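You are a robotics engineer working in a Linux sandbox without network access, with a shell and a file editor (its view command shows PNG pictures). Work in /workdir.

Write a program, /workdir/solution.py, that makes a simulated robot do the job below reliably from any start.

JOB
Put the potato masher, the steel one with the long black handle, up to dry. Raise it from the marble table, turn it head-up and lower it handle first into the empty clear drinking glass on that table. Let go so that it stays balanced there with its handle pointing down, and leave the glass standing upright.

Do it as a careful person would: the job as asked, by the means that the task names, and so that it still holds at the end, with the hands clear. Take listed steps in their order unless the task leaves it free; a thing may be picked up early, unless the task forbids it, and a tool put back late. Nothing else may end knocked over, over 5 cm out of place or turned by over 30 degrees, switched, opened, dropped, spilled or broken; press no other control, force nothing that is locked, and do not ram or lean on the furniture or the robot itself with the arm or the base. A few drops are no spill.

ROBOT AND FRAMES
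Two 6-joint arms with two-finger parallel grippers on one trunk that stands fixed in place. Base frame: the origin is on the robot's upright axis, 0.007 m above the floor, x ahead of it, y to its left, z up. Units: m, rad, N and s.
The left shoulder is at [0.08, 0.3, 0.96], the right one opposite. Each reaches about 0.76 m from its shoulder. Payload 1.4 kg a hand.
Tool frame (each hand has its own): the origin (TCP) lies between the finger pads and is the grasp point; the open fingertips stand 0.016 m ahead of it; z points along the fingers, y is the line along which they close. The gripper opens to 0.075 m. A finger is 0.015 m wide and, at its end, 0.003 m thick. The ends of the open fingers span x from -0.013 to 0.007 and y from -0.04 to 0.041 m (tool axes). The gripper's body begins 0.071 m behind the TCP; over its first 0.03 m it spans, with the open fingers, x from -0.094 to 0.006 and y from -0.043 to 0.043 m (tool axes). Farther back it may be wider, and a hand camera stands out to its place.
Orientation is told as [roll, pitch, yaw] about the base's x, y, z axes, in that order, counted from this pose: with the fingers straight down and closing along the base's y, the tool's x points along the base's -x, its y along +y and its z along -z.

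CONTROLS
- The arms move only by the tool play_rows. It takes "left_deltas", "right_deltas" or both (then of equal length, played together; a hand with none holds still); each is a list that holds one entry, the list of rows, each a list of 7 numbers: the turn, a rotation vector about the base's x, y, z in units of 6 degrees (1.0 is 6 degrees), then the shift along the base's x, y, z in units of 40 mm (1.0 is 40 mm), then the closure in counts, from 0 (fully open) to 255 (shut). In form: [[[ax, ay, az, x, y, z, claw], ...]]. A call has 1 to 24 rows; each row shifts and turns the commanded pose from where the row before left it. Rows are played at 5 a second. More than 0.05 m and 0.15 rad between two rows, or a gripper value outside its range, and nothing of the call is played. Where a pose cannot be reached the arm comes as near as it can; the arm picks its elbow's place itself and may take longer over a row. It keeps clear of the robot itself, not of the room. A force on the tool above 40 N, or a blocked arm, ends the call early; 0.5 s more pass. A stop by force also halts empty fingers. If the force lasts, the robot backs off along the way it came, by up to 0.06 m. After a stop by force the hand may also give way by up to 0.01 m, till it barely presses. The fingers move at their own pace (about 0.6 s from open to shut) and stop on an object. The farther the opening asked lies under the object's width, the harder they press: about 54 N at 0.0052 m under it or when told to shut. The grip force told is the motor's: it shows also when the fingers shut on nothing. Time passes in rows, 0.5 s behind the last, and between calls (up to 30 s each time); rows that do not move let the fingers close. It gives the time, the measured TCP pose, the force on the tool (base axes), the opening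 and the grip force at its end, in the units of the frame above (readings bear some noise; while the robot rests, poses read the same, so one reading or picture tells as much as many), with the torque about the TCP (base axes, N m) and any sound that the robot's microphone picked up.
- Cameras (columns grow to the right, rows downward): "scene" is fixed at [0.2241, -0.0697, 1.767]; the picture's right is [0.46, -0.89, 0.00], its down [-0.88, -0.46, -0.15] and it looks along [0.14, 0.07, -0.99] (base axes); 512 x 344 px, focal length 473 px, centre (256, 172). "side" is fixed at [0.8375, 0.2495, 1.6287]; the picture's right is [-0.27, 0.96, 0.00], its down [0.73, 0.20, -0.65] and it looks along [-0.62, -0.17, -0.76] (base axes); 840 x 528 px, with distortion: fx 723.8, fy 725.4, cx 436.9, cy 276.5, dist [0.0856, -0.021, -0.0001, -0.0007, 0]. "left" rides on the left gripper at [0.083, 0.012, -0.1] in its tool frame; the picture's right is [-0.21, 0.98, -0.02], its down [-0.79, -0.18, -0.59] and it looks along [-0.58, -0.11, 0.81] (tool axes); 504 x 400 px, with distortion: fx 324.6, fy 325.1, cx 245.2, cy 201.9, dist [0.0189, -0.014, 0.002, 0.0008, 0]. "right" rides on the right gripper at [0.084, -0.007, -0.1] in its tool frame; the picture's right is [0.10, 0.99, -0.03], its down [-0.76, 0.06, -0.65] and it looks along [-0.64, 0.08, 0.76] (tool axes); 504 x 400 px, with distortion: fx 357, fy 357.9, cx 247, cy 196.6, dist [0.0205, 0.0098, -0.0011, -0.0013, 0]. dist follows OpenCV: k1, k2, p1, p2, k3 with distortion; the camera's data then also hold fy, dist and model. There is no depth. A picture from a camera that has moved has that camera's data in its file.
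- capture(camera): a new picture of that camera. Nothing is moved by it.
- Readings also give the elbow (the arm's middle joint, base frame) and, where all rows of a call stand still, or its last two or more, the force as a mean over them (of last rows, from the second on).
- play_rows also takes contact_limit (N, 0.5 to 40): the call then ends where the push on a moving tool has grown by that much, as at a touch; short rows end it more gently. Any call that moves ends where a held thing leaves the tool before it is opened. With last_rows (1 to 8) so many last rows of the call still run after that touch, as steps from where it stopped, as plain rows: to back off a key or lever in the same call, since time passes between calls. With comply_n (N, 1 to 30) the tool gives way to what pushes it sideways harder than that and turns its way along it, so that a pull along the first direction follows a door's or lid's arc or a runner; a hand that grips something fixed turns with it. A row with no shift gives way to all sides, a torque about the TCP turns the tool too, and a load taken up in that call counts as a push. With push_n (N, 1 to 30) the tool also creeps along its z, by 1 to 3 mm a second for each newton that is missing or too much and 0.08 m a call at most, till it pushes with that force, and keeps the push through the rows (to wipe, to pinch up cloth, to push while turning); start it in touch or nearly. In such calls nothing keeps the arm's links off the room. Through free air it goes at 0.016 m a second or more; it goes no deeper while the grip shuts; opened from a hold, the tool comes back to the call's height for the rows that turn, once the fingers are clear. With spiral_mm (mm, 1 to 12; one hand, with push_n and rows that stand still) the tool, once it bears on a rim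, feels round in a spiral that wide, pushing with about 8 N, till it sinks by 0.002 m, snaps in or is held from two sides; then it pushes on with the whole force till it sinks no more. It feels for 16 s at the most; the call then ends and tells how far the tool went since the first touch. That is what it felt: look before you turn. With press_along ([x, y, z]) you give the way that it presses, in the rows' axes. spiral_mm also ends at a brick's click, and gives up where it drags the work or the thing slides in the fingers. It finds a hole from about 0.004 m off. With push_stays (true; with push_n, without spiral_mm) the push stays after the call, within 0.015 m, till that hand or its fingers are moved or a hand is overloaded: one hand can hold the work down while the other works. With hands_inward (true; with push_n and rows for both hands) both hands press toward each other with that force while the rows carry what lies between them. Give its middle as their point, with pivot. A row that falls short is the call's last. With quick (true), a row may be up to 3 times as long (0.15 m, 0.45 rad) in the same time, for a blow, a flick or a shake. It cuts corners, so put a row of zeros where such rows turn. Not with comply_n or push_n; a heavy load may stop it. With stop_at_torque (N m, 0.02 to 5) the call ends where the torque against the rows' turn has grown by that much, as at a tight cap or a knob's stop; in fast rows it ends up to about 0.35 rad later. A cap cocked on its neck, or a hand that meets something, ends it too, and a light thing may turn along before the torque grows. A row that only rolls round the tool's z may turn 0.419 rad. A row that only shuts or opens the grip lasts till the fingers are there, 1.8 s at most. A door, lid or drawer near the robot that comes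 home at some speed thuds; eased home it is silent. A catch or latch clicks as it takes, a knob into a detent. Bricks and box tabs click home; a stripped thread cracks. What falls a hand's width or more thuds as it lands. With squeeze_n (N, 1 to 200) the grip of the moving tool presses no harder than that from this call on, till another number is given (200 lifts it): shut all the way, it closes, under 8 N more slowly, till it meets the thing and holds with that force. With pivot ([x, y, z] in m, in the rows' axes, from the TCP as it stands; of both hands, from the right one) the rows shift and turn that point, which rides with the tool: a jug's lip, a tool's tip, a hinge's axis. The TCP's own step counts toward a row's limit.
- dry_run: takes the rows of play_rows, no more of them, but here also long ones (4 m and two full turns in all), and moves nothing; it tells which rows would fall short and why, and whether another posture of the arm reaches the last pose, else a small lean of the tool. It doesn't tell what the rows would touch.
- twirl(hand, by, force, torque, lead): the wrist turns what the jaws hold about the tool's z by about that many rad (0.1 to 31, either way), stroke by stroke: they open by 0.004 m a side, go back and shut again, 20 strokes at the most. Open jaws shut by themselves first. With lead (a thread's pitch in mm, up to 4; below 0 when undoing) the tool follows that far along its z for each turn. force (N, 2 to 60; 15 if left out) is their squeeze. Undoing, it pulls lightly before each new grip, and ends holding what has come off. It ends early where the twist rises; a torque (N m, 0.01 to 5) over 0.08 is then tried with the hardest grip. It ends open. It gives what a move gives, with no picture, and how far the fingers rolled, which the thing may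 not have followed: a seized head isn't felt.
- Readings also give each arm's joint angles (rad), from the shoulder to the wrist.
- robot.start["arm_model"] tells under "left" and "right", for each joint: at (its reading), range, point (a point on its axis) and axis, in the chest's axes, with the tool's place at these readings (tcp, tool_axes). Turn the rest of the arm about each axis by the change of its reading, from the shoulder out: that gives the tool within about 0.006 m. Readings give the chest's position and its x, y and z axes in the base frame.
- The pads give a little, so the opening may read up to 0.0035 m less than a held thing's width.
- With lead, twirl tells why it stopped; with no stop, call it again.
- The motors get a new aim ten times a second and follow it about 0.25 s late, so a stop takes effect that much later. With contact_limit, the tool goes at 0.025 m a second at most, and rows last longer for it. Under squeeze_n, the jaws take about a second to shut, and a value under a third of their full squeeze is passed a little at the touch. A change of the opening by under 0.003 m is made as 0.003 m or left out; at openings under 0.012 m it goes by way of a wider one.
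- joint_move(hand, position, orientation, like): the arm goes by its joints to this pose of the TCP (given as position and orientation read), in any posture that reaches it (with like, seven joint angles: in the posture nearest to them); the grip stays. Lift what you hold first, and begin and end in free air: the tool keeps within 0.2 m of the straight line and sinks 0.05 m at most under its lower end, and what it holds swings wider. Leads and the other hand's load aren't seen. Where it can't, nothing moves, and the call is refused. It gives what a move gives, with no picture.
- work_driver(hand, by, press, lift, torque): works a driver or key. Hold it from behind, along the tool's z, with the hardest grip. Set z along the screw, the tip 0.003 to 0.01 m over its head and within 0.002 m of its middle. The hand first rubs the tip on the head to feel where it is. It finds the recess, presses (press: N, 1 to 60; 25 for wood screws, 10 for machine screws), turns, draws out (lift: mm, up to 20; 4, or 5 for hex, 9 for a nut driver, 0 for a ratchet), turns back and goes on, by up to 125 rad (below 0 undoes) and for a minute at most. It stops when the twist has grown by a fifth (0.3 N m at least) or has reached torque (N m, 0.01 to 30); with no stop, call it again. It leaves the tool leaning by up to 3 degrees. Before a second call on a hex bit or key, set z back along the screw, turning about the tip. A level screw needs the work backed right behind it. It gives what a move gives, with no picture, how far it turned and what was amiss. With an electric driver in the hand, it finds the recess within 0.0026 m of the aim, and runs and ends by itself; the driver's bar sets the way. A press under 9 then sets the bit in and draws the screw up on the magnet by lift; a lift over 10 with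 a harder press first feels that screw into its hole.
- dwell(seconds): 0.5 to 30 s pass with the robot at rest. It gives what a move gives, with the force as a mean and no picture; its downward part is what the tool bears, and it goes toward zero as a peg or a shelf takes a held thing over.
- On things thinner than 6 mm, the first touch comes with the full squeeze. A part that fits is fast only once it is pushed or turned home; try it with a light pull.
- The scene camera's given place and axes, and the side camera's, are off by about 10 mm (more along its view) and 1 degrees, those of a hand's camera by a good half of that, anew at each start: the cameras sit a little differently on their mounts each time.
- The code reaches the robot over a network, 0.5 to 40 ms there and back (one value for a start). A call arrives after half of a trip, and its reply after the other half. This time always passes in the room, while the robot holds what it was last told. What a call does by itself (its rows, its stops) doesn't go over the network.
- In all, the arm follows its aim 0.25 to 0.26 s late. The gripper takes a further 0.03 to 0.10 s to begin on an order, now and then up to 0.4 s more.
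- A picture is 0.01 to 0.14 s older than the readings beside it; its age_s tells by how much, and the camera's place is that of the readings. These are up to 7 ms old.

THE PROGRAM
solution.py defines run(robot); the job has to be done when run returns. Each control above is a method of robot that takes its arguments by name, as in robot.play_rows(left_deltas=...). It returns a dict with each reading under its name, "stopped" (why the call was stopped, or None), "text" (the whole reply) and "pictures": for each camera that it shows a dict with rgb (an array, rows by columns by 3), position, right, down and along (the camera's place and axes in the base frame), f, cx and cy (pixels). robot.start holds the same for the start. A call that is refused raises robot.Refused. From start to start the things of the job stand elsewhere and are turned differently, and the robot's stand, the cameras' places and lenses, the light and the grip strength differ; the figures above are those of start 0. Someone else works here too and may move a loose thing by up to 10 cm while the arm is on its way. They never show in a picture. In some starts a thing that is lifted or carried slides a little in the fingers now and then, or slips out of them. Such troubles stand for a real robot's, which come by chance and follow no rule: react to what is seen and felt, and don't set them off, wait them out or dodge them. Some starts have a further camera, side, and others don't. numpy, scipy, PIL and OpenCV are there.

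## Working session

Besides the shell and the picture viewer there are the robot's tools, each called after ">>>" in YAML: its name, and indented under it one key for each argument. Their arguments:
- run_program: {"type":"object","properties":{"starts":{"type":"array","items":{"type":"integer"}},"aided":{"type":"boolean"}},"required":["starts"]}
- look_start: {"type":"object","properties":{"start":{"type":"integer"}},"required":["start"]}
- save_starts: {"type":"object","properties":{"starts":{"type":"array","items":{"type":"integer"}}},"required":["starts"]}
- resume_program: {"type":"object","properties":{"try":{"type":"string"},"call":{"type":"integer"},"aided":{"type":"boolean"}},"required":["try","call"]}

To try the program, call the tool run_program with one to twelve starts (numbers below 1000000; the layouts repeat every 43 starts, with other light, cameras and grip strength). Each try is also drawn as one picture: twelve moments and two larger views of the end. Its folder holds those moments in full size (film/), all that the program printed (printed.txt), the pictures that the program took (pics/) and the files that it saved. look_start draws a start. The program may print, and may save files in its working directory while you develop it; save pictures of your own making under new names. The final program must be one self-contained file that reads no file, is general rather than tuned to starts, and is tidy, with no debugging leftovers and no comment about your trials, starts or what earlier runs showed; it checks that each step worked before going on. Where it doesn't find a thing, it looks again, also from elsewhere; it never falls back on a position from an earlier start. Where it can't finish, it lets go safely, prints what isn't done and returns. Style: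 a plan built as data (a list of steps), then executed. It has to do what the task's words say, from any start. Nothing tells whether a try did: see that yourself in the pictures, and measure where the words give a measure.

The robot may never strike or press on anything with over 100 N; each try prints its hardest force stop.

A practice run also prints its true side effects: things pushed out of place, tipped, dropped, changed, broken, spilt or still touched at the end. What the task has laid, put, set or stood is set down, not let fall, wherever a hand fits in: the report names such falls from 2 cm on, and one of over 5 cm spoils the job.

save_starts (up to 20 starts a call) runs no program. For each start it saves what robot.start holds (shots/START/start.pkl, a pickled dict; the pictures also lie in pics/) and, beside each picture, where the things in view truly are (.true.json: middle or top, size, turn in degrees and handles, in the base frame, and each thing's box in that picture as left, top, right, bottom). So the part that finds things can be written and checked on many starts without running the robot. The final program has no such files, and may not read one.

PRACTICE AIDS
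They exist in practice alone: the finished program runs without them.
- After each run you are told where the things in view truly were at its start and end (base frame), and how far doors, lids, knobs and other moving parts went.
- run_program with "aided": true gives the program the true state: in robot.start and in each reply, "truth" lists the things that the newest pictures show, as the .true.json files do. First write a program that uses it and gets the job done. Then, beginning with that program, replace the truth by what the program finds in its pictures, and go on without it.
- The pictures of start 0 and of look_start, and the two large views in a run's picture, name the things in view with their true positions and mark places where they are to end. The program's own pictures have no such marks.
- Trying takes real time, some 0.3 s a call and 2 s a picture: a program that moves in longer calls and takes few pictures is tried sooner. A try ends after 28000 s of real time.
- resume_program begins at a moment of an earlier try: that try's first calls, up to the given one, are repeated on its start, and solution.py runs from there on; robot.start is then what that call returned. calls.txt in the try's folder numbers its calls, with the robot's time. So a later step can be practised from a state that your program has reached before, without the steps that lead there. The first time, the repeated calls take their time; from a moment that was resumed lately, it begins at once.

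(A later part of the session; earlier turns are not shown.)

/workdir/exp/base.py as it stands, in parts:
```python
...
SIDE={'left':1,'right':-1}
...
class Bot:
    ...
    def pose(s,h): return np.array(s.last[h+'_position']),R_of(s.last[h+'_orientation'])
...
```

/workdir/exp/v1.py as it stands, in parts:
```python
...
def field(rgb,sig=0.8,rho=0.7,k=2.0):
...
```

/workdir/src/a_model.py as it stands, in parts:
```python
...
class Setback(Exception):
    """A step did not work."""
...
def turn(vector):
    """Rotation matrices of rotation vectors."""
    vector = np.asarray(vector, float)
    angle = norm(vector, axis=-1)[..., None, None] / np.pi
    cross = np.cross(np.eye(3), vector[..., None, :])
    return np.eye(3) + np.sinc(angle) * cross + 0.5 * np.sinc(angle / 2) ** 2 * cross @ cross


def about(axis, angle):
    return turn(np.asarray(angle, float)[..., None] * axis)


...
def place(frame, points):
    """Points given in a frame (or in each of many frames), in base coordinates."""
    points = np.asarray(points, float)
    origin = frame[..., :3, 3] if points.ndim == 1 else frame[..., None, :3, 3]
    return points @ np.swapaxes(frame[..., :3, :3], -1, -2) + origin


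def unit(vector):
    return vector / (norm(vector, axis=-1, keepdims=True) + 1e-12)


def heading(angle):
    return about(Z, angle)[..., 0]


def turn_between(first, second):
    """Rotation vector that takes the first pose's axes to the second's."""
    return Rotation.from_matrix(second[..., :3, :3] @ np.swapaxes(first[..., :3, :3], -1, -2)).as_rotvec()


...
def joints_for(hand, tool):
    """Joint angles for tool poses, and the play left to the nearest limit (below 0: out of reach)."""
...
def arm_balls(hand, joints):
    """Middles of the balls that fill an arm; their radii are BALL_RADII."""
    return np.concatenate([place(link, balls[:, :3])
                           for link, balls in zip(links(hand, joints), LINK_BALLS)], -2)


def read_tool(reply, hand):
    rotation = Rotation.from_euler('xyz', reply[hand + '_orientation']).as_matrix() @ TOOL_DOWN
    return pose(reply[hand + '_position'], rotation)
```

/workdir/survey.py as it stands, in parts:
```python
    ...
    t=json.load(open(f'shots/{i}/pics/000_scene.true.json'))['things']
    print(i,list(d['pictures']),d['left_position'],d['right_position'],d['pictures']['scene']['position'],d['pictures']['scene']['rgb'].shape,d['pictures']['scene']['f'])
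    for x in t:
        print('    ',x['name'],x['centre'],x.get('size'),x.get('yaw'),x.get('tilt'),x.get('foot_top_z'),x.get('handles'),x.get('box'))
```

View /workdir/tmp/a.png

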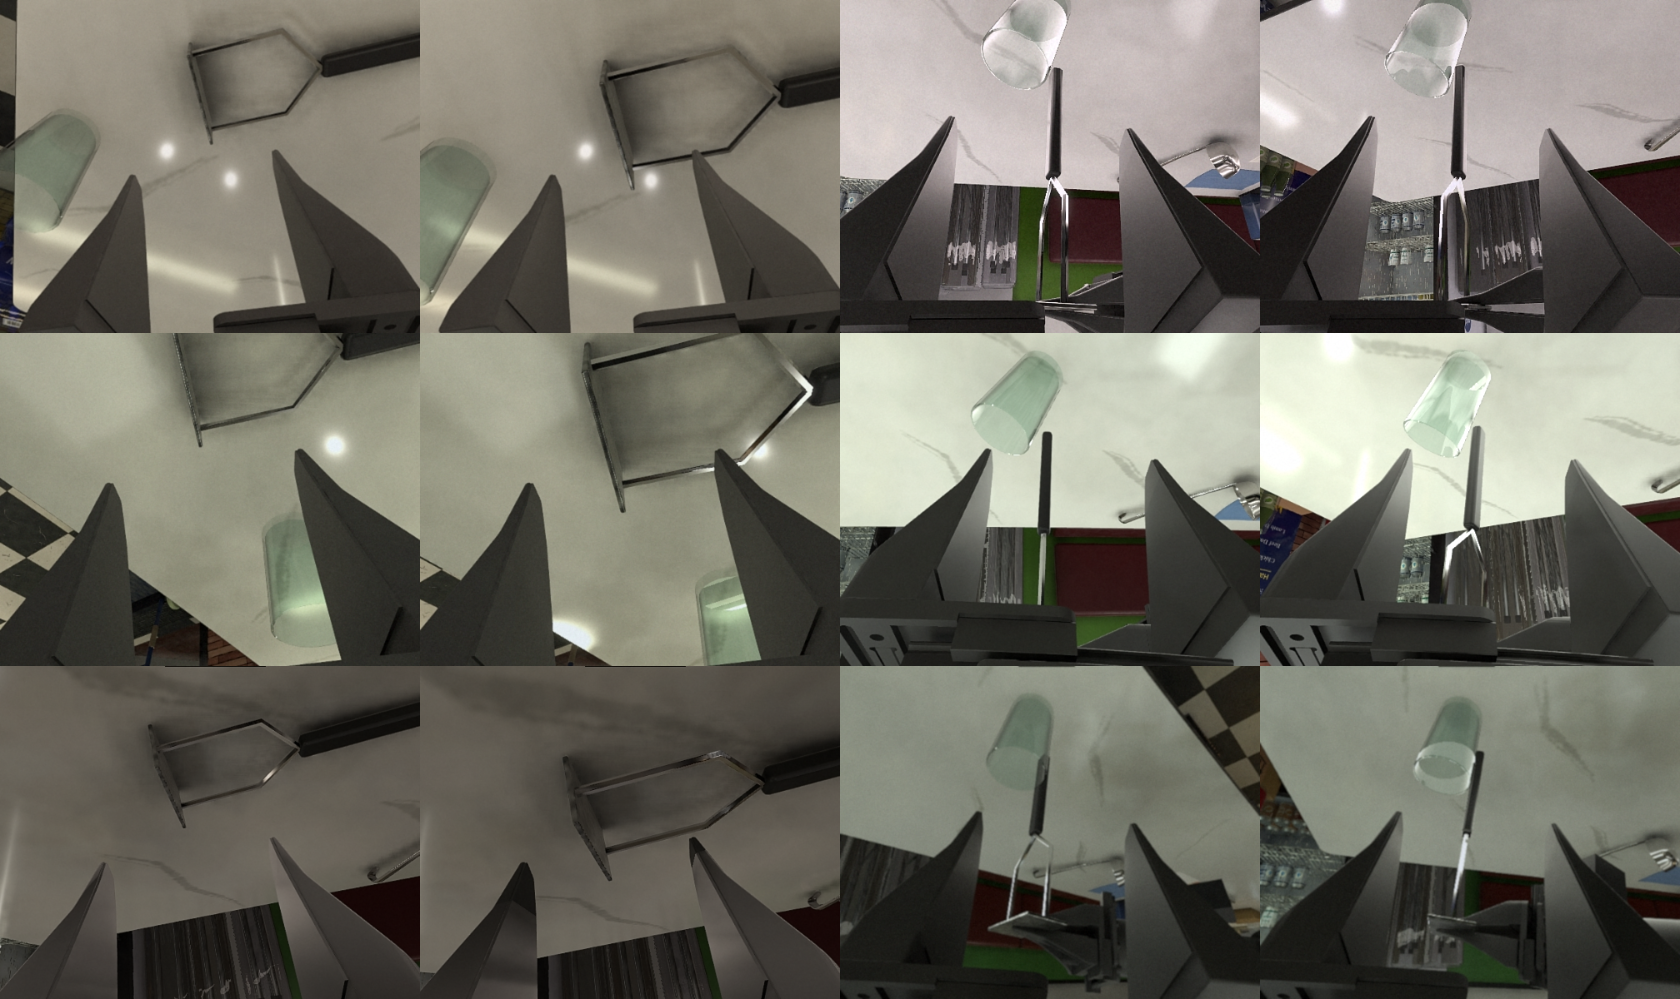

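```bash
cd /workdir && cat > src/b_vision.py <<'E'
# ---------------------------------------------------------------- the things

# The masher's frame lies in the middle of its plate: x points from the handle to the head, y along
# the plate's long side. The black grip runs from NECK to HEEL; the masher bears on its TIP.
NECK, HEEL, TIP = -0.102, -0.225, -0.257
HANDLE_HALF = np.array([0, 0.009, 0.006])
PLATE_HALF_LENGTH, PLATE_HALF_WIDTH, WIRE_SPREAD, WIRE_BEND = 0.04, 0.02, 0.035, -0.072
LYING = pose(0.021 * Z, about(Y, -rad(4)))
# The glass's frame lies in the middle of its foot.
GLASS_HEIGHT, RIM_RADIUS, FOOT_RADIUS, GLASS_FLOOR = 0.105, 0.035, 0.029, 0.008


def stroke(start, end, count):
    """Points along a line, each followed by the line's direction."""
    start, end = np.array(start, float), np.array(end, float)
    points = start + (np.arange(count)[:, None] + 0.5) / count * (end - start)
    return np.hstack([points, np.tile(unit(end - start), (count, 1))])


HEAD_LINES = np.vstack([line for s in (1, -1) for line in (
    stroke([0, -PLATE_HALF_LENGTH, s * PLATE_HALF_WIDTH], [0, PLATE_HALF_LENGTH, s * PLATE_HALF_WIDTH], 7),
    stroke([0, s * WIRE_SPREAD, 0], [WIRE_BEND, s * WIRE_SPREAD, 0], 7),
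    stroke([WIRE_BEND, s * WIRE_SPREAD, 0], [NECK, 0, 0], 5))])


def lying(x, y, level, yaw):
    """Poses of the masher as it lies on a table of this height, with its plate over (x, y)."""
    return pose(np.stack(np.broadcast_arrays(x, y, level), -1), about(Z, yaw)) @ LYING


def yaw_of(frame):
    return np.arctan2(frame[..., 1, 0], frame[..., 0, 0])


# ---------------------------------------------------------------- pictures

UNSEEN = 0.2  # the support that a hidden part of a model counts for


def blurred(image, sigma):
    return cv2.GaussianBlur(image, (0, 0), sigma)


def disc(radius):
    return cv2.getStructuringElement(cv2.MORPH_ELLIPSE, (2 * int(radius) + 1,) * 2)


def camera_frame(picture):
    axes = np.array([picture['right'], picture['down'], picture['along']], float)
    return pose(picture['position'], Rotation.from_matrix(axes.T).as_matrix())


class View:
    """A picture with its camera, its edges and the part of it that the robot leaves open."""

    def __init__(self, name, picture, tools, distance):
        self.frame = camera_frame(picture)
        self.focal = np.array([picture['f'], picture.get('fy', picture['f'])])
        self.centre = np.array([picture['cx'], picture['cy']]) - 0.5
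        self.distortion = picture.get('dist', np.zeros(5))
        sigma = max(0.8, 0.001 * self.focal[0] / distance)
        colour = np.log(np.asarray(picture['rgb'], np.float32) + 12)
        self.light = blurred(colour.mean(2), sigma)
        self.green = blurred(colour[..., 1] - colour[..., 0], 1.5 * sigma)
        tensor = 0
        for channel in (self.light, 1.5 * self.green):
            dx, dy = cv2.Sobel(channel, -1, 1, 0) / 8, cv2.Sobel(channel, -1, 0, 1) / 8
            tensor = tensor + np.dstack([dy * dy - dx * dx, -2 * dx * dy, dx * dx + dy * dy])
        tensor = blurred(tensor, 0.9 * sigma)
        self.contrast = np.sqrt(tensor[..., 2])
        self.grain = np.percentile(self.contrast[self.light >= np.median(self.light)], 35)
        self.edges = tensor[..., :2] / (tensor[..., 2:] + np.float32((2 * self.grain) ** 2 + 1e-7))
        self.open = self.left_open(name, tools)

    @property
    def eye(self):
        return self.frame[:3, 3]

    def left_open(self, name, tools):
        mask = np.ones(self.light.shape, np.float32)
        solids = []
        for hand, tool in tools.items():
            if hand == name:
                finger = np.array([[0.004, 0.036, 0.018], [-0.008, 0.036, 0.018], [0.006, 0.044, 0.018],
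                                   [-0.1, 0.034, -0.06], [0.008, 0.034, -0.07], [0.008, 0.08, -0.058]])
                body = [[x, y, -0.058] for x in (-0.1, 0.01) for y in (-0.06, 0.06)]
                solids += [place(tool, solid) for solid in (finger, finger * [1, -1, 1], body)]
                continue
            balls = arm_balls(hand, joints_for(hand, tool)[0])
            depths = (balls - self.eye) @ self.frame[:3, 2]
            for (u, v), depth, radius in zip(self.project(balls), depths, BALL_RADII):
                if depth > 0.08:
                    cv2.circle(mask, (int(u), int(v)), int(radius * self.focal[0] / depth), 0, -1)
        for solid in solids:
            cv2.fillConvexPoly(mask, cv2.convexHull(self.project(solid).astype(np.int32)), 0)
        return mask

    def project(self, points):
        local = (points - self.eye) @ self.frame[:3, :3]
        depth = np.maximum(local[..., 2], 1e-3)
        x, y = local[..., 0] / depth, local[..., 1] / depth
        k1, k2, p1, p2, k3 = self.distortion
        r2 = np.minimum(x * x + y * y, 2)
        gain = 1 + r2 * (k1 + r2 * (k2 + r2 * k3)) + np.clip(2 * (p1 * y + p2 * x), -0.1, 0.1)
        return np.stack([x * gain + p2 * r2, y * gain + p1 * r2], -1) * self.focal + self.centre

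    @staticmethod
    def sample(image, pixels):
        rows = pixels.reshape(-1, pixels.shape[-2], 2).astype(np.float32)
        parts = [cv2.remap(image, rows[k:k + 30000], None, cv2.INTER_LINEAR) for k in range(0, len(rows), 30000)]
        return np.concatenate(parts).reshape(pixels.shape[:-1] + image.shape[2:])

    def at(self, image, points):
        return self.sample(image, self.project(points))

    def line_support(self, points, directions):
        """How well the picture's edges run along the given directions at the given points, up to 1."""
        pixels = self.project(points)
        du, dv = np.moveaxis(unit(self.project(points + 1e-3 * directions) - pixels), -1, 0)
        edges = self.sample(self.edges, pixels)
        support = np.maximum(edges[..., 0] * (du * du - dv * dv) + edges[..., 1] * 2 * du * dv, -0.3)
        return (UNSEEN + (support - UNSEEN) * self.sample(self.open, pixels)).mean(-1)

    def dark_support(self, inside, outside):
        """How much darker the picture is at the inner points than at the outer ones, up to 1."""
        inside, outside = self.project(inside), self.project(outside)
        seen = (self.sample(self.open, inside) > 0.99) & (self.sample(self.open, outside) > 0.99)
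        step = self.sample(self.light, outside) - self.sample(self.light, inside)
        return np.where(seen, np.tanh(step / 0.45), UNSEEN).mean(-1)

    def masher_support(self, mashers):
        """Support for the handle and for the head of a masher in each of these poses."""
        axis = mashers[:, None, :3, 0]
        spine = place(mashers, np.linspace(HEEL + 0.005, NECK - 0.005, 10)[:, None] * X)
        across = unit(np.cross(axis, spine - self.eye))
        half = norm(across @ mashers[:, :3, :3] * HANDLE_HALF, axis=-1, keepdims=True)
        handle = 0.15 * self.dark_support(spine[:, :1], spine[:, :1] - 0.012 * axis)
        handle += 0.05 * self.dark_support(spine[:, -1:], spine[:, -1:] + 0.016 * axis)
        for side in (across, -across):
            handle += 0.25 * self.dark_support(spine, spine + side * (half + 0.005))
            handle += 0.15 * self.line_support(spine + side * half, axis)
        directions = HEAD_LINES[:, 3:] @ np.swapaxes(mashers[:, :3, :3], 1, 2)
        return handle, self.line_support(place(mashers, HEAD_LINES[:, :3]), directions)

    def glass_support(self, feet):
        """Support for an upright glass on each of these spots: its rim, sides, foot and tint."""
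        to_eye = self.eye - feet
        bearing = np.arctan2(to_eye[:, 1:2], to_eye[:, :1])
        flare = (RIM_RADIUS - FOOT_RADIUS) / GLASS_HEIGHT
        edge = np.arccos(np.clip((FOOT_RADIUS + flare * to_eye[:, 2:])
                                 / (norm(to_eye[:, :2], axis=1, keepdims=True) + 1e-6), -1, 1))

        def wall(angles, heights, beyond=0.0):
            angles, heights = np.broadcast_arrays(bearing + angles, heights)
            out = np.stack([np.cos(angles), np.sin(angles), 0 * angles], -1)
            heights = heights[..., None]
            return feet[:, None] + out * (FOOT_RADIUS + flare * heights + beyond) + heights * Z, out

        flanks, levels = edge * np.repeat([1, -1], 8), np.tile(np.linspace(0.1, 0.9, 8), 2) * GLASS_HEIGHT
        points, out = wall(np.linspace(0, 2 * np.pi, 28, endpoint=False), GLASS_HEIGHT)
        support = 0.5 * self.line_support(points, np.cross(Z, out))
        points, out = wall(flanks, levels)
        support += 0.27 * self.line_support(points, Z + flare * out)
        points, out = wall(edge * np.linspace(-1, 1, 8), 0.006)
        support += 0.13 * self.line_support(points, np.cross(Z, out))
        inner, outer = (self.at(self.green, wall(flanks[:, ::2], levels[::2], beyond)[0])
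                        for beyond in (-0.012, 0.012))
        return support + 0.1 * np.tanh(np.median(inner - outer, axis=-1) / 0.03)


def climb(support, spread, count=500, rounds=9):
    """Offsets of about the given spread that have the best support, and that support."""
    random = np.random.default_rng(0)
    spread = np.asarray(spread, float)
    best = np.zeros((1, len(spread)))
    for k in range(rounds):
        size = count * 3 if k == 0 else count
        steps = 0.62 ** k * random.standard_normal((size, len(spread)))
        trials = np.vstack([best, best[random.integers(len(best), size=size)] + steps])
        scores = support(trials * spread) - 0.004 * (trials ** 2).sum(1)
        best = trials[np.argsort(-scores)[:12]]
    return best[0] * spread, scores.max()


def sight_axes(view, point):
    """Directions across and along the line of sight to a point, as rows."""
    along = unit(point - view.eye)
    across = unit(np.cross(view.frame[:3, 1], along))
    return np.array([across, np.cross(along, across), along])


def fit_glass(view, foot, spread):
    """The spot of the glass near a guess, and its support. The spread is across and along the view."""
    axes = sight_axes(view, foot + 0.7 * GLASS_HEIGHT * Z)
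    offset, support = climb(lambda offsets: view.glass_support(foot + offsets @ axes), spread, 200, 7)
    return foot + offset @ axes, support


def fit_masher(views, guess, shift, tilt, pivot=-0.11, head_share=0.5):
    """The masher's pose near a guess, and its support.

    It is shifted across and along the first view, and tilted about its own axes through the pivot.
    """
    middle = guess @ pose(pivot * X)
    axes = sight_axes(views[0], middle[:3, 3])

    def moved(offsets):
        return pose(offsets[..., :3] @ axes) @ middle @ pose(rotation=turn(offsets[..., 3:])) @ pose(-pivot * X)

    def support(offsets):
        mashers = moved(offsets)
        handle, head = np.mean([view.masher_support(mashers) for view in views], 0)
        return handle + head_share * (head - handle)

    offset, best = climb(support, [*shift, *tilt])
    return moved(offset), best


# ---------------------------------------------------------------- the table seen from above

CELL = 0.003
MAP_X, MAP_Y = np.arange(0.0, 1.15, CELL), np.arange(-0.8, 0.8, CELL)


def map_points(level):
    x, y = np.meshgrid(MAP_X, MAP_Y, indexing='ij')
    return np.dstack([x, y, np.full_like(x, level)])


def look_up(field, points):
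    rows = np.clip(np.rint((points[..., 0] - MAP_X[0]) / CELL).astype(int), 0, len(MAP_X) - 1)
    columns = np.clip(np.rint((points[..., 1] - MAP_Y[0]) / CELL).astype(int), 0, len(MAP_Y) - 1)
    return field[rows, columns]


def depth_in(mask):
    """For each cell, how far it lies inside the mask (below 0: outside)."""
    inside, outside = (cv2.distanceTransform(part.astype(np.uint8), cv2.DIST_L2, 5) for part in (mask, ~mask))
    return np.clip(inside - outside, -500, 500) * CELL


def peaks(scores, count, apart=0.04):
    """Cells of the highest separate peaks of a map."""
    scores = scores.astype(np.float32)
    for _ in range(count):
        cell = np.unravel_index(scores.argmax(), scores.shape)
        if scores[cell] <= 0:
            return
        yield cell
        cv2.circle(scores, (int(cell[1]), int(cell[0])), int(apart / CELL), 0, -1)


def map_table(view, level):
    """Masks of the table's top and of what stands on it or hides it."""
    points = map_points(level)
    smooth = view.open * (view.contrast < 0.04)
    smooth = cv2.morphologyEx((view.at(smooth, points) > 0.5).astype(np.uint8), cv2.MORPH_OPEN, disc(3))
    _, labels = cv2.connectedComponents(cv2.erode(smooth, disc(5)))
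    brightness = np.bincount(labels.ravel(), np.exp(2 * view.at(view.light, points)).ravel())
    if len(brightness) < 2:
        raise Setback('the table is not to be seen')
    bare = cv2.dilate((labels == 1 + brightness[1:].argmax()).astype(np.uint8), disc(6))
    top = cv2.fillConvexPoly(np.zeros_like(bare), cv2.convexHull(cv2.findNonZero(bare)), 1)
    return top > 0, (cv2.erode(top, disc(4)) > 0) & (bare == 0)


def find_lying_masher(view, level, region):
    """The best match for the masher lying in a region of the map, and its support."""
    points = map_points(level)
    seen = (view.at(view.open, points) > 0.99) & region
    light = view.at(view.light, points)
    if not seen.any():
        return None, 0.0
    dark = np.clip(cv2.morphologyEx(light, cv2.MORPH_BLACKHAT, disc(0.018 / CELL)) / 0.6, 0, 1) * seen
    x, y = np.meshgrid(*[np.arange(-25, 26) * CELL] * 2, indexing='ij')
    yaws, length = rad(np.arange(0, 180, 5)), NECK - HEEL
    responses = []
    for yaw in yaws:
        along, across = np.abs(x * np.cos(yaw) + y * np.sin(yaw)), np.abs(y * np.cos(yaw) - x * np.sin(yaw))
        bar = (along < length / 2) & (across < 0.007)
        flanks = (along < length / 2 + 0.01) & (np.abs(across - 0.019) < 0.004)
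        responses.append(cv2.filter2D(dark, -1, bar / bar.sum() - flanks / flanks.sum()))
    best = None, 0.0
    response = np.max(responses, 0)
    for cell in peaks(response * (response > max(0.25, 0.6 * response.max())), 3):
        bar_yaw = yaws[np.argmax([each[cell] for each in responses])]
        for yaw in (bar_yaw, bar_yaw + np.pi):
            guess = lying(*(points[cell] - (NECK + HEEL) / 2 * heading(yaw)), yaw)
            match = fit_masher([view], guess, (0.005, 0.005, 0.012), rad([2, 2, 2.5]))
            best = max(best, match, key=lambda each: each[1])
    return best


def find_glasses(view, level, region, count):
    """Matches for the glass in a region of the map, with their support, the best first."""
    points = map_points(level)
    region = region & (view.at(view.open, points + 0.7 * GLASS_HEIGHT * Z) > 0.5)
    scores = np.zeros(region.shape)
    if region.any():
        scores[region] = view.glass_support(points[region])
    matches = [fit_glass(view, points[cell], (0.003, 0.003, 0.012)) for cell in peaks(scores, count, 0.02)]
    return sorted(matches, key=lambda match: -match[1])


E
cat > dev.py <<'E'
import pickle,json,glob,time,sys,os
src=''.join(open(f).read() for f in sorted(glob.glob('/workdir/src/[a-e]_*.py')))
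exec(compile(src,'core','exec'))
np.set_printoptions(precision=3,suppress=True,linewidth=200)
def shot(i):
    d=pickle.load(open(f'/workdir/shots/{i}/start.pkl','rb'))
    T={x['name']:x for f in glob.glob(f'/workdir/shots/{i}/pics/*.true.json') for x in json.load(open(f))['things']}
    return d,T
def true_masher(m):
    return pose(m['centre'],about(Z,rad(m['yaw']))@about(Y,-rad(m['tilt'])))@pose(.128*X)
def true_glass(g): return np.array([*g['centre'][:2],g['foot_top_z'][0]])
def draw_masher(im,v,M,col=(0,0,255)):
    P=np.vstack([HEAD_LINES[:,:3],np.linspace(HEEL,NECK,8)[:,None]*X])
    for u in v.project(place(M,P)): cv2.circle(im,tuple(int(round(a)) for a in u),1,col,-1)
def draw_glass(im,v,g,col=(255,0,0)):
    o=heading(np.linspace(0,6.28,24))
    for u in v.project(np.vstack([g+o*FOOT_RADIUS,g+o*RIM_RADIUS+Z*GLASS_HEIGHT])): cv2.circle(im,tuple(int(round(a)) for a in u),0,col,-1)
def tile(ims,n,out='/workdir/tmp/a.png',size=None):
    if size: ims=[cv2.resize(i,size,interpolation=cv2.INTER_AREA) for i in ims]
    while len(ims)%n: ims.append(np.zeros_like(ims[0]))
    cv2.imwrite(out,np.vstack([np.hstack(ims[k:k+n]) for k in range(0,len(ims),n)]))
def label(im,t): cv2.putText(im,str(t),(5,20),0,0.6,(0,0,255),2); return im
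E
cat > tmp/t2.py <<'E'
exec(open('/workdir/dev.py').read())
ims=[]
for i in range(33):
    d,T=shot(i); t0=time.time()
    v=View('scene',d['pictures']['scene'],{h:read_tool(d,h) for h in SIDE},1.0)
    top,things=map_table(v,.76); t1=time.time()
    M,s=find_lying_masher(v,.76,top); t2=time.time()
    P=map_points(.76)
    G=find_glasses(v,.76,(depth_in(top)>0.01)&(norm(P[...,:2]-[.3,0],axis=-1)<.65),5); t3=time.time()
    Mt=true_masher(T['potato masher']); gt=true_glass(T['juice glass'])
    print(i,'grain %.4f'%v.grain,'masher %.2f'%s,np.ravel(v.masher_support(M[None])).round(2),((M-Mt)[:3,3]*1e3).round(),np.degrees(turn_between(Mt,M)[2]).round(),'glass',[(round(float(b),2),int(norm(a-gt)*1e3)) for a,b in G],'%.1f %.1f %.1f'%(t1-t0,t2-t1,t3-t2))
    im=v.at(d['pictures']['scene']['rgb'][...,::-1].copy(),P); im[things,2]=200; im[~top,0]=160
    ims.append(label(im[::-1,::-1].copy(),i))
tile(ims,6,size=(320,230))
E
python tmp/t2.py
```

```text
0 grain 0.0056 masher 0.85 [0.94 0.78] [-15.   5.   7.] -0.0 glass [(0.87, 24), (0.57, 184), (0.52, 198), (0.48, 167), (0.46, 145)] 0.1 0.7 0.6
1 grain 0.0033 masher 0.89 [0.97 0.81] [5. 2. 1.] -2.0 glass [(0.84, 2), (0.74, 3), (0.65, 270), (0.59, 184), (0.54, 370)] 0.0 0.7 0.8
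2 grain 0.0060 masher 0.86 [0.98 0.76] [ 5. -0. -1.] -0.0 glass [(0.73, 9), (0.55, 335), (0.51, 313), (0.44, 156), (0.4, 240)] 0.0 0.7 0.6
3 grain 0.0060 masher 0.85 [0.95 0.76] [-2. 28.  6.] -0.0 glass [(0.58, 34), (0.56, 289), (0.52, 367), (0.51, 254), (0.49, 281)] 0.0 0.7 0.9
4 grain 0.0035 masher 0.88 [0.97 0.8 ] [ 8. -5.  1.] 0.0 glass [(0.84, 9), (0.57, 315), (0.54, 159), (0.5, 303), (0.45, 325)] 0.0 0.7 0.7
5 grain 0.0029 masher 0.91 [0.97 0.86] [-7.  1. 11.] 1.0 glass [(0.85, 24), (0.71, 189), (0.57, 177), (0.56, 191), (0.53, 303)] 0.0 0.7 0.6
6 grain 0.0050 masher 0.89 [0.96 0.83] [ -8. -13.  -6.] -1.0 glass [(0.7, 12), (0.59, 18), (0.58, 31), (0.46, 201), (0.45, 175)] 0.0 0.7 0.7
7 grain 0.0032 masher 0.83 [0.97 0.69] [21.  3.  6.] -1.0 glass [(0.81, 16), (0.69, 18), (0.51, 206), (0.49, 630), (0.44, 339)] 0.0 0.7 0.5
8 grain 0.0057 masher 0.82 [0.93 0.76] [ -6. -10.  10.] -3.0 glass [(0.81, 22), (0.49, 304), (0.42, 323), (0.36, 338), (0.35, 312)] 0.0 0.6 0.6
9 grain 0.0037 masher 0.87 [0.98 0.77] [14. -6. -6.] -0.0 glass [(0.87, 8), (0.79, 15), (0.7, 401), (0.57, 415), (0.53, 171)] 0.0 0.6 0.7
10 grain 0.0027 masher 0.87 [0.98 0.77] [-11.   6.  11.] 0.0 glass [(0.87, 21), (0.68, 192), (0.56, 194), (0.55, 195), (0.52, 195)] 0.0 0.7 0.8
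11 grain 0.0039 masher 0.73 [0.97 0.51] [-5. -1. -5.] -0.0 glass [(0.71, 5), (0.57, 10), (0.5, 249), (0.44, 310), (0.4, 183)] 0.0 0.7 0.5
12 grain 0.0051 masher 0.72 [0.93 0.53] [-19.   5.  12.] -0.0 glass [(0.86, 8), (0.75, 8), (0.36, 228), (0.36, 355), (0.35, 244)] 0.0 0.6 0.7
13 grain 0.0070 masher 0.86 [0.97 0.77] [ -1. -10.  -9.] 1.0 glass [(0.74, 14), (0.43, 283), (0.4, 244), (0.39, 224), (0.39, 36)] 0.0 0.7 0.7
14 grain 0.0040 masher 0.71 [0.81 0.63] [-4. -5.  2.] 1.0 glass [(0.79, 21), (0.5, 130), (0.45, 117), (0.41, 88), (0.4, 460)] 0.0 0.6 0.8
15 grain 0.0033 masher 0.89 [0.98 0.84] [-4. -3. -3.] -1.0 glass [(0.77, 6), (0.72, 28), (0.45, 164), (0.36, 178), (0.34, 272)] 0.0 0.7 0.5
16 grain 0.0057 masher 0.85 [0.97 0.73] [-3. -2.  7.] 0.0 glass [(0.73, 7), (0.66, 13), (0.53, 209), (0.48, 215), (0.4, 192)] 0.0 0.6 0.6
17 grain 0.0024 masher 0.87 [0.94 0.82] [-5.  4. 11.] -1.0 glass [(0.88, 10), (0.8, 16), (0.55, 392), (0.53, 448), (0.49, 361)] 0.0 0.6 0.7
18 grain 0.0062 masher 0.82 [0.96 0.69] [15.  6.  5.] 1.0 glass [(0.74, 26), (0.43, 308), (0.42, 169), (0.41, 324), (0.39, 175)] 0.0 0.6 0.4
19 grain 0.0041 masher 0.89 [0.98 0.83] [ 8. 32. -1.] -1.0 glass [(0.77, 27), (0.62, 28), (0.51, 256), (0.44, 291), (0.43, 208)] 0.0 0.6 0.7
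20 grain 0.0027 masher 0.89 [0.98 0.84] [ 10.   2. -14.] 1.0 glass [(0.7, 4), (0.62, 8), (0.53, 191), (0.47, 145), (0.45, 16)] 0.0 0.6 0.5
21 grain 0.0029 masher 0.84 [0.97 0.7 ] [15. -5. -1.] -1.0 glass [(0.87, 14), (0.77, 17), (0.75, 10), (0.61, 444), (0.4, 258)] 0.0 0.6 0.7
22 grain 0.0029 masher 0.65 [0.66 0.65] [27. -6.  3.] 4.0 glass [(0.85, 17), (0.76, 22), (0.76, 17), (0.54, 124), (0.53, 98)] 0.0 0.5 0.5
23 grain 0.0030 masher 0.85 [0.96 0.76] [ 3. 11. -4.] 2.0 glass [(0.87, 15), (0.77, 14), (0.56, 215), (0.43, 172), (0.39, 225)] 0.0 0.6 0.5
24 grain 0.0030 masher 0.90 [0.98 0.82] [-18. -18.  -9.] 0.0 glass [(0.89, 18), (0.63, 515), (0.61, 189), (0.57, 459), (0.56, 467)] 0.0 0.6 0.7
25 grain 0.0052 masher 0.87 [0.98 0.79] [ -8. -13.  -1.] -0.0 glass [(0.56, 12), (0.48, 370), (0.43, 403), (0.43, 60), (0.39, 235)] 0.0 0.6 0.7
26 grain 0.0083 masher 0.86 [0.93 0.8 ] [ 9. -3. 16.] 1.0 glass [(0.69, 18), (0.63, 309), (0.54, 312), (0.41, 393), (0.4, 207)] 0.0 0.6 0.6
27 grain 0.0057 masher 0.84 [0.98 0.73] [ 2.  5. -3.] -0.0 glass [(0.8, 10), (0.71, 8), (0.55, 393), (0.41, 376), (0.37, 419)] 0.0 0.6 0.8
28 grain 0.0035 masher 0.70 [0.86 0.57] [ 8.  2. 14.] -1.0 glass [(0.87, 11), (0.79, 16), (0.75, 13), (0.75, 13), (0.57, 283)] 0.0 0.6 0.6
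29 grain 0.0032 masher 0.86 [0.96 0.79] [17.  6. -5.] -1.0 glass [(0.84, 26), (0.72, 19), (0.49, 412), (0.42, 312), (0.36, 336)] 0.0 0.6 0.5
30 grain 0.0043 masher 0.79 [0.97 0.65] [12.  1. -7.] -3.0 glass [(0.86, 8), (0.76, 16), (0.73, 9), (0.43, 384), (0.42, 412)] 0.0 0.6 0.6
31 grain 0.0072 masher 0.81 [0.94 0.71] [  1.  -6. -11.] -1.0 glass [(0.79, 8), (0.68, 7), (0.66, 17), (0.37, 265), (0.33, 321)] 0.0 0.6 0.7
32 grain 0.0049 masher 0.85 [0.98 0.72] [-8. 29. -1.] 0.0 glass [(0.84, 29), (0.63, 448), (0.61, 111), (0.6, 473), (0.51, 157)] 0.0 0.6 0.5
```

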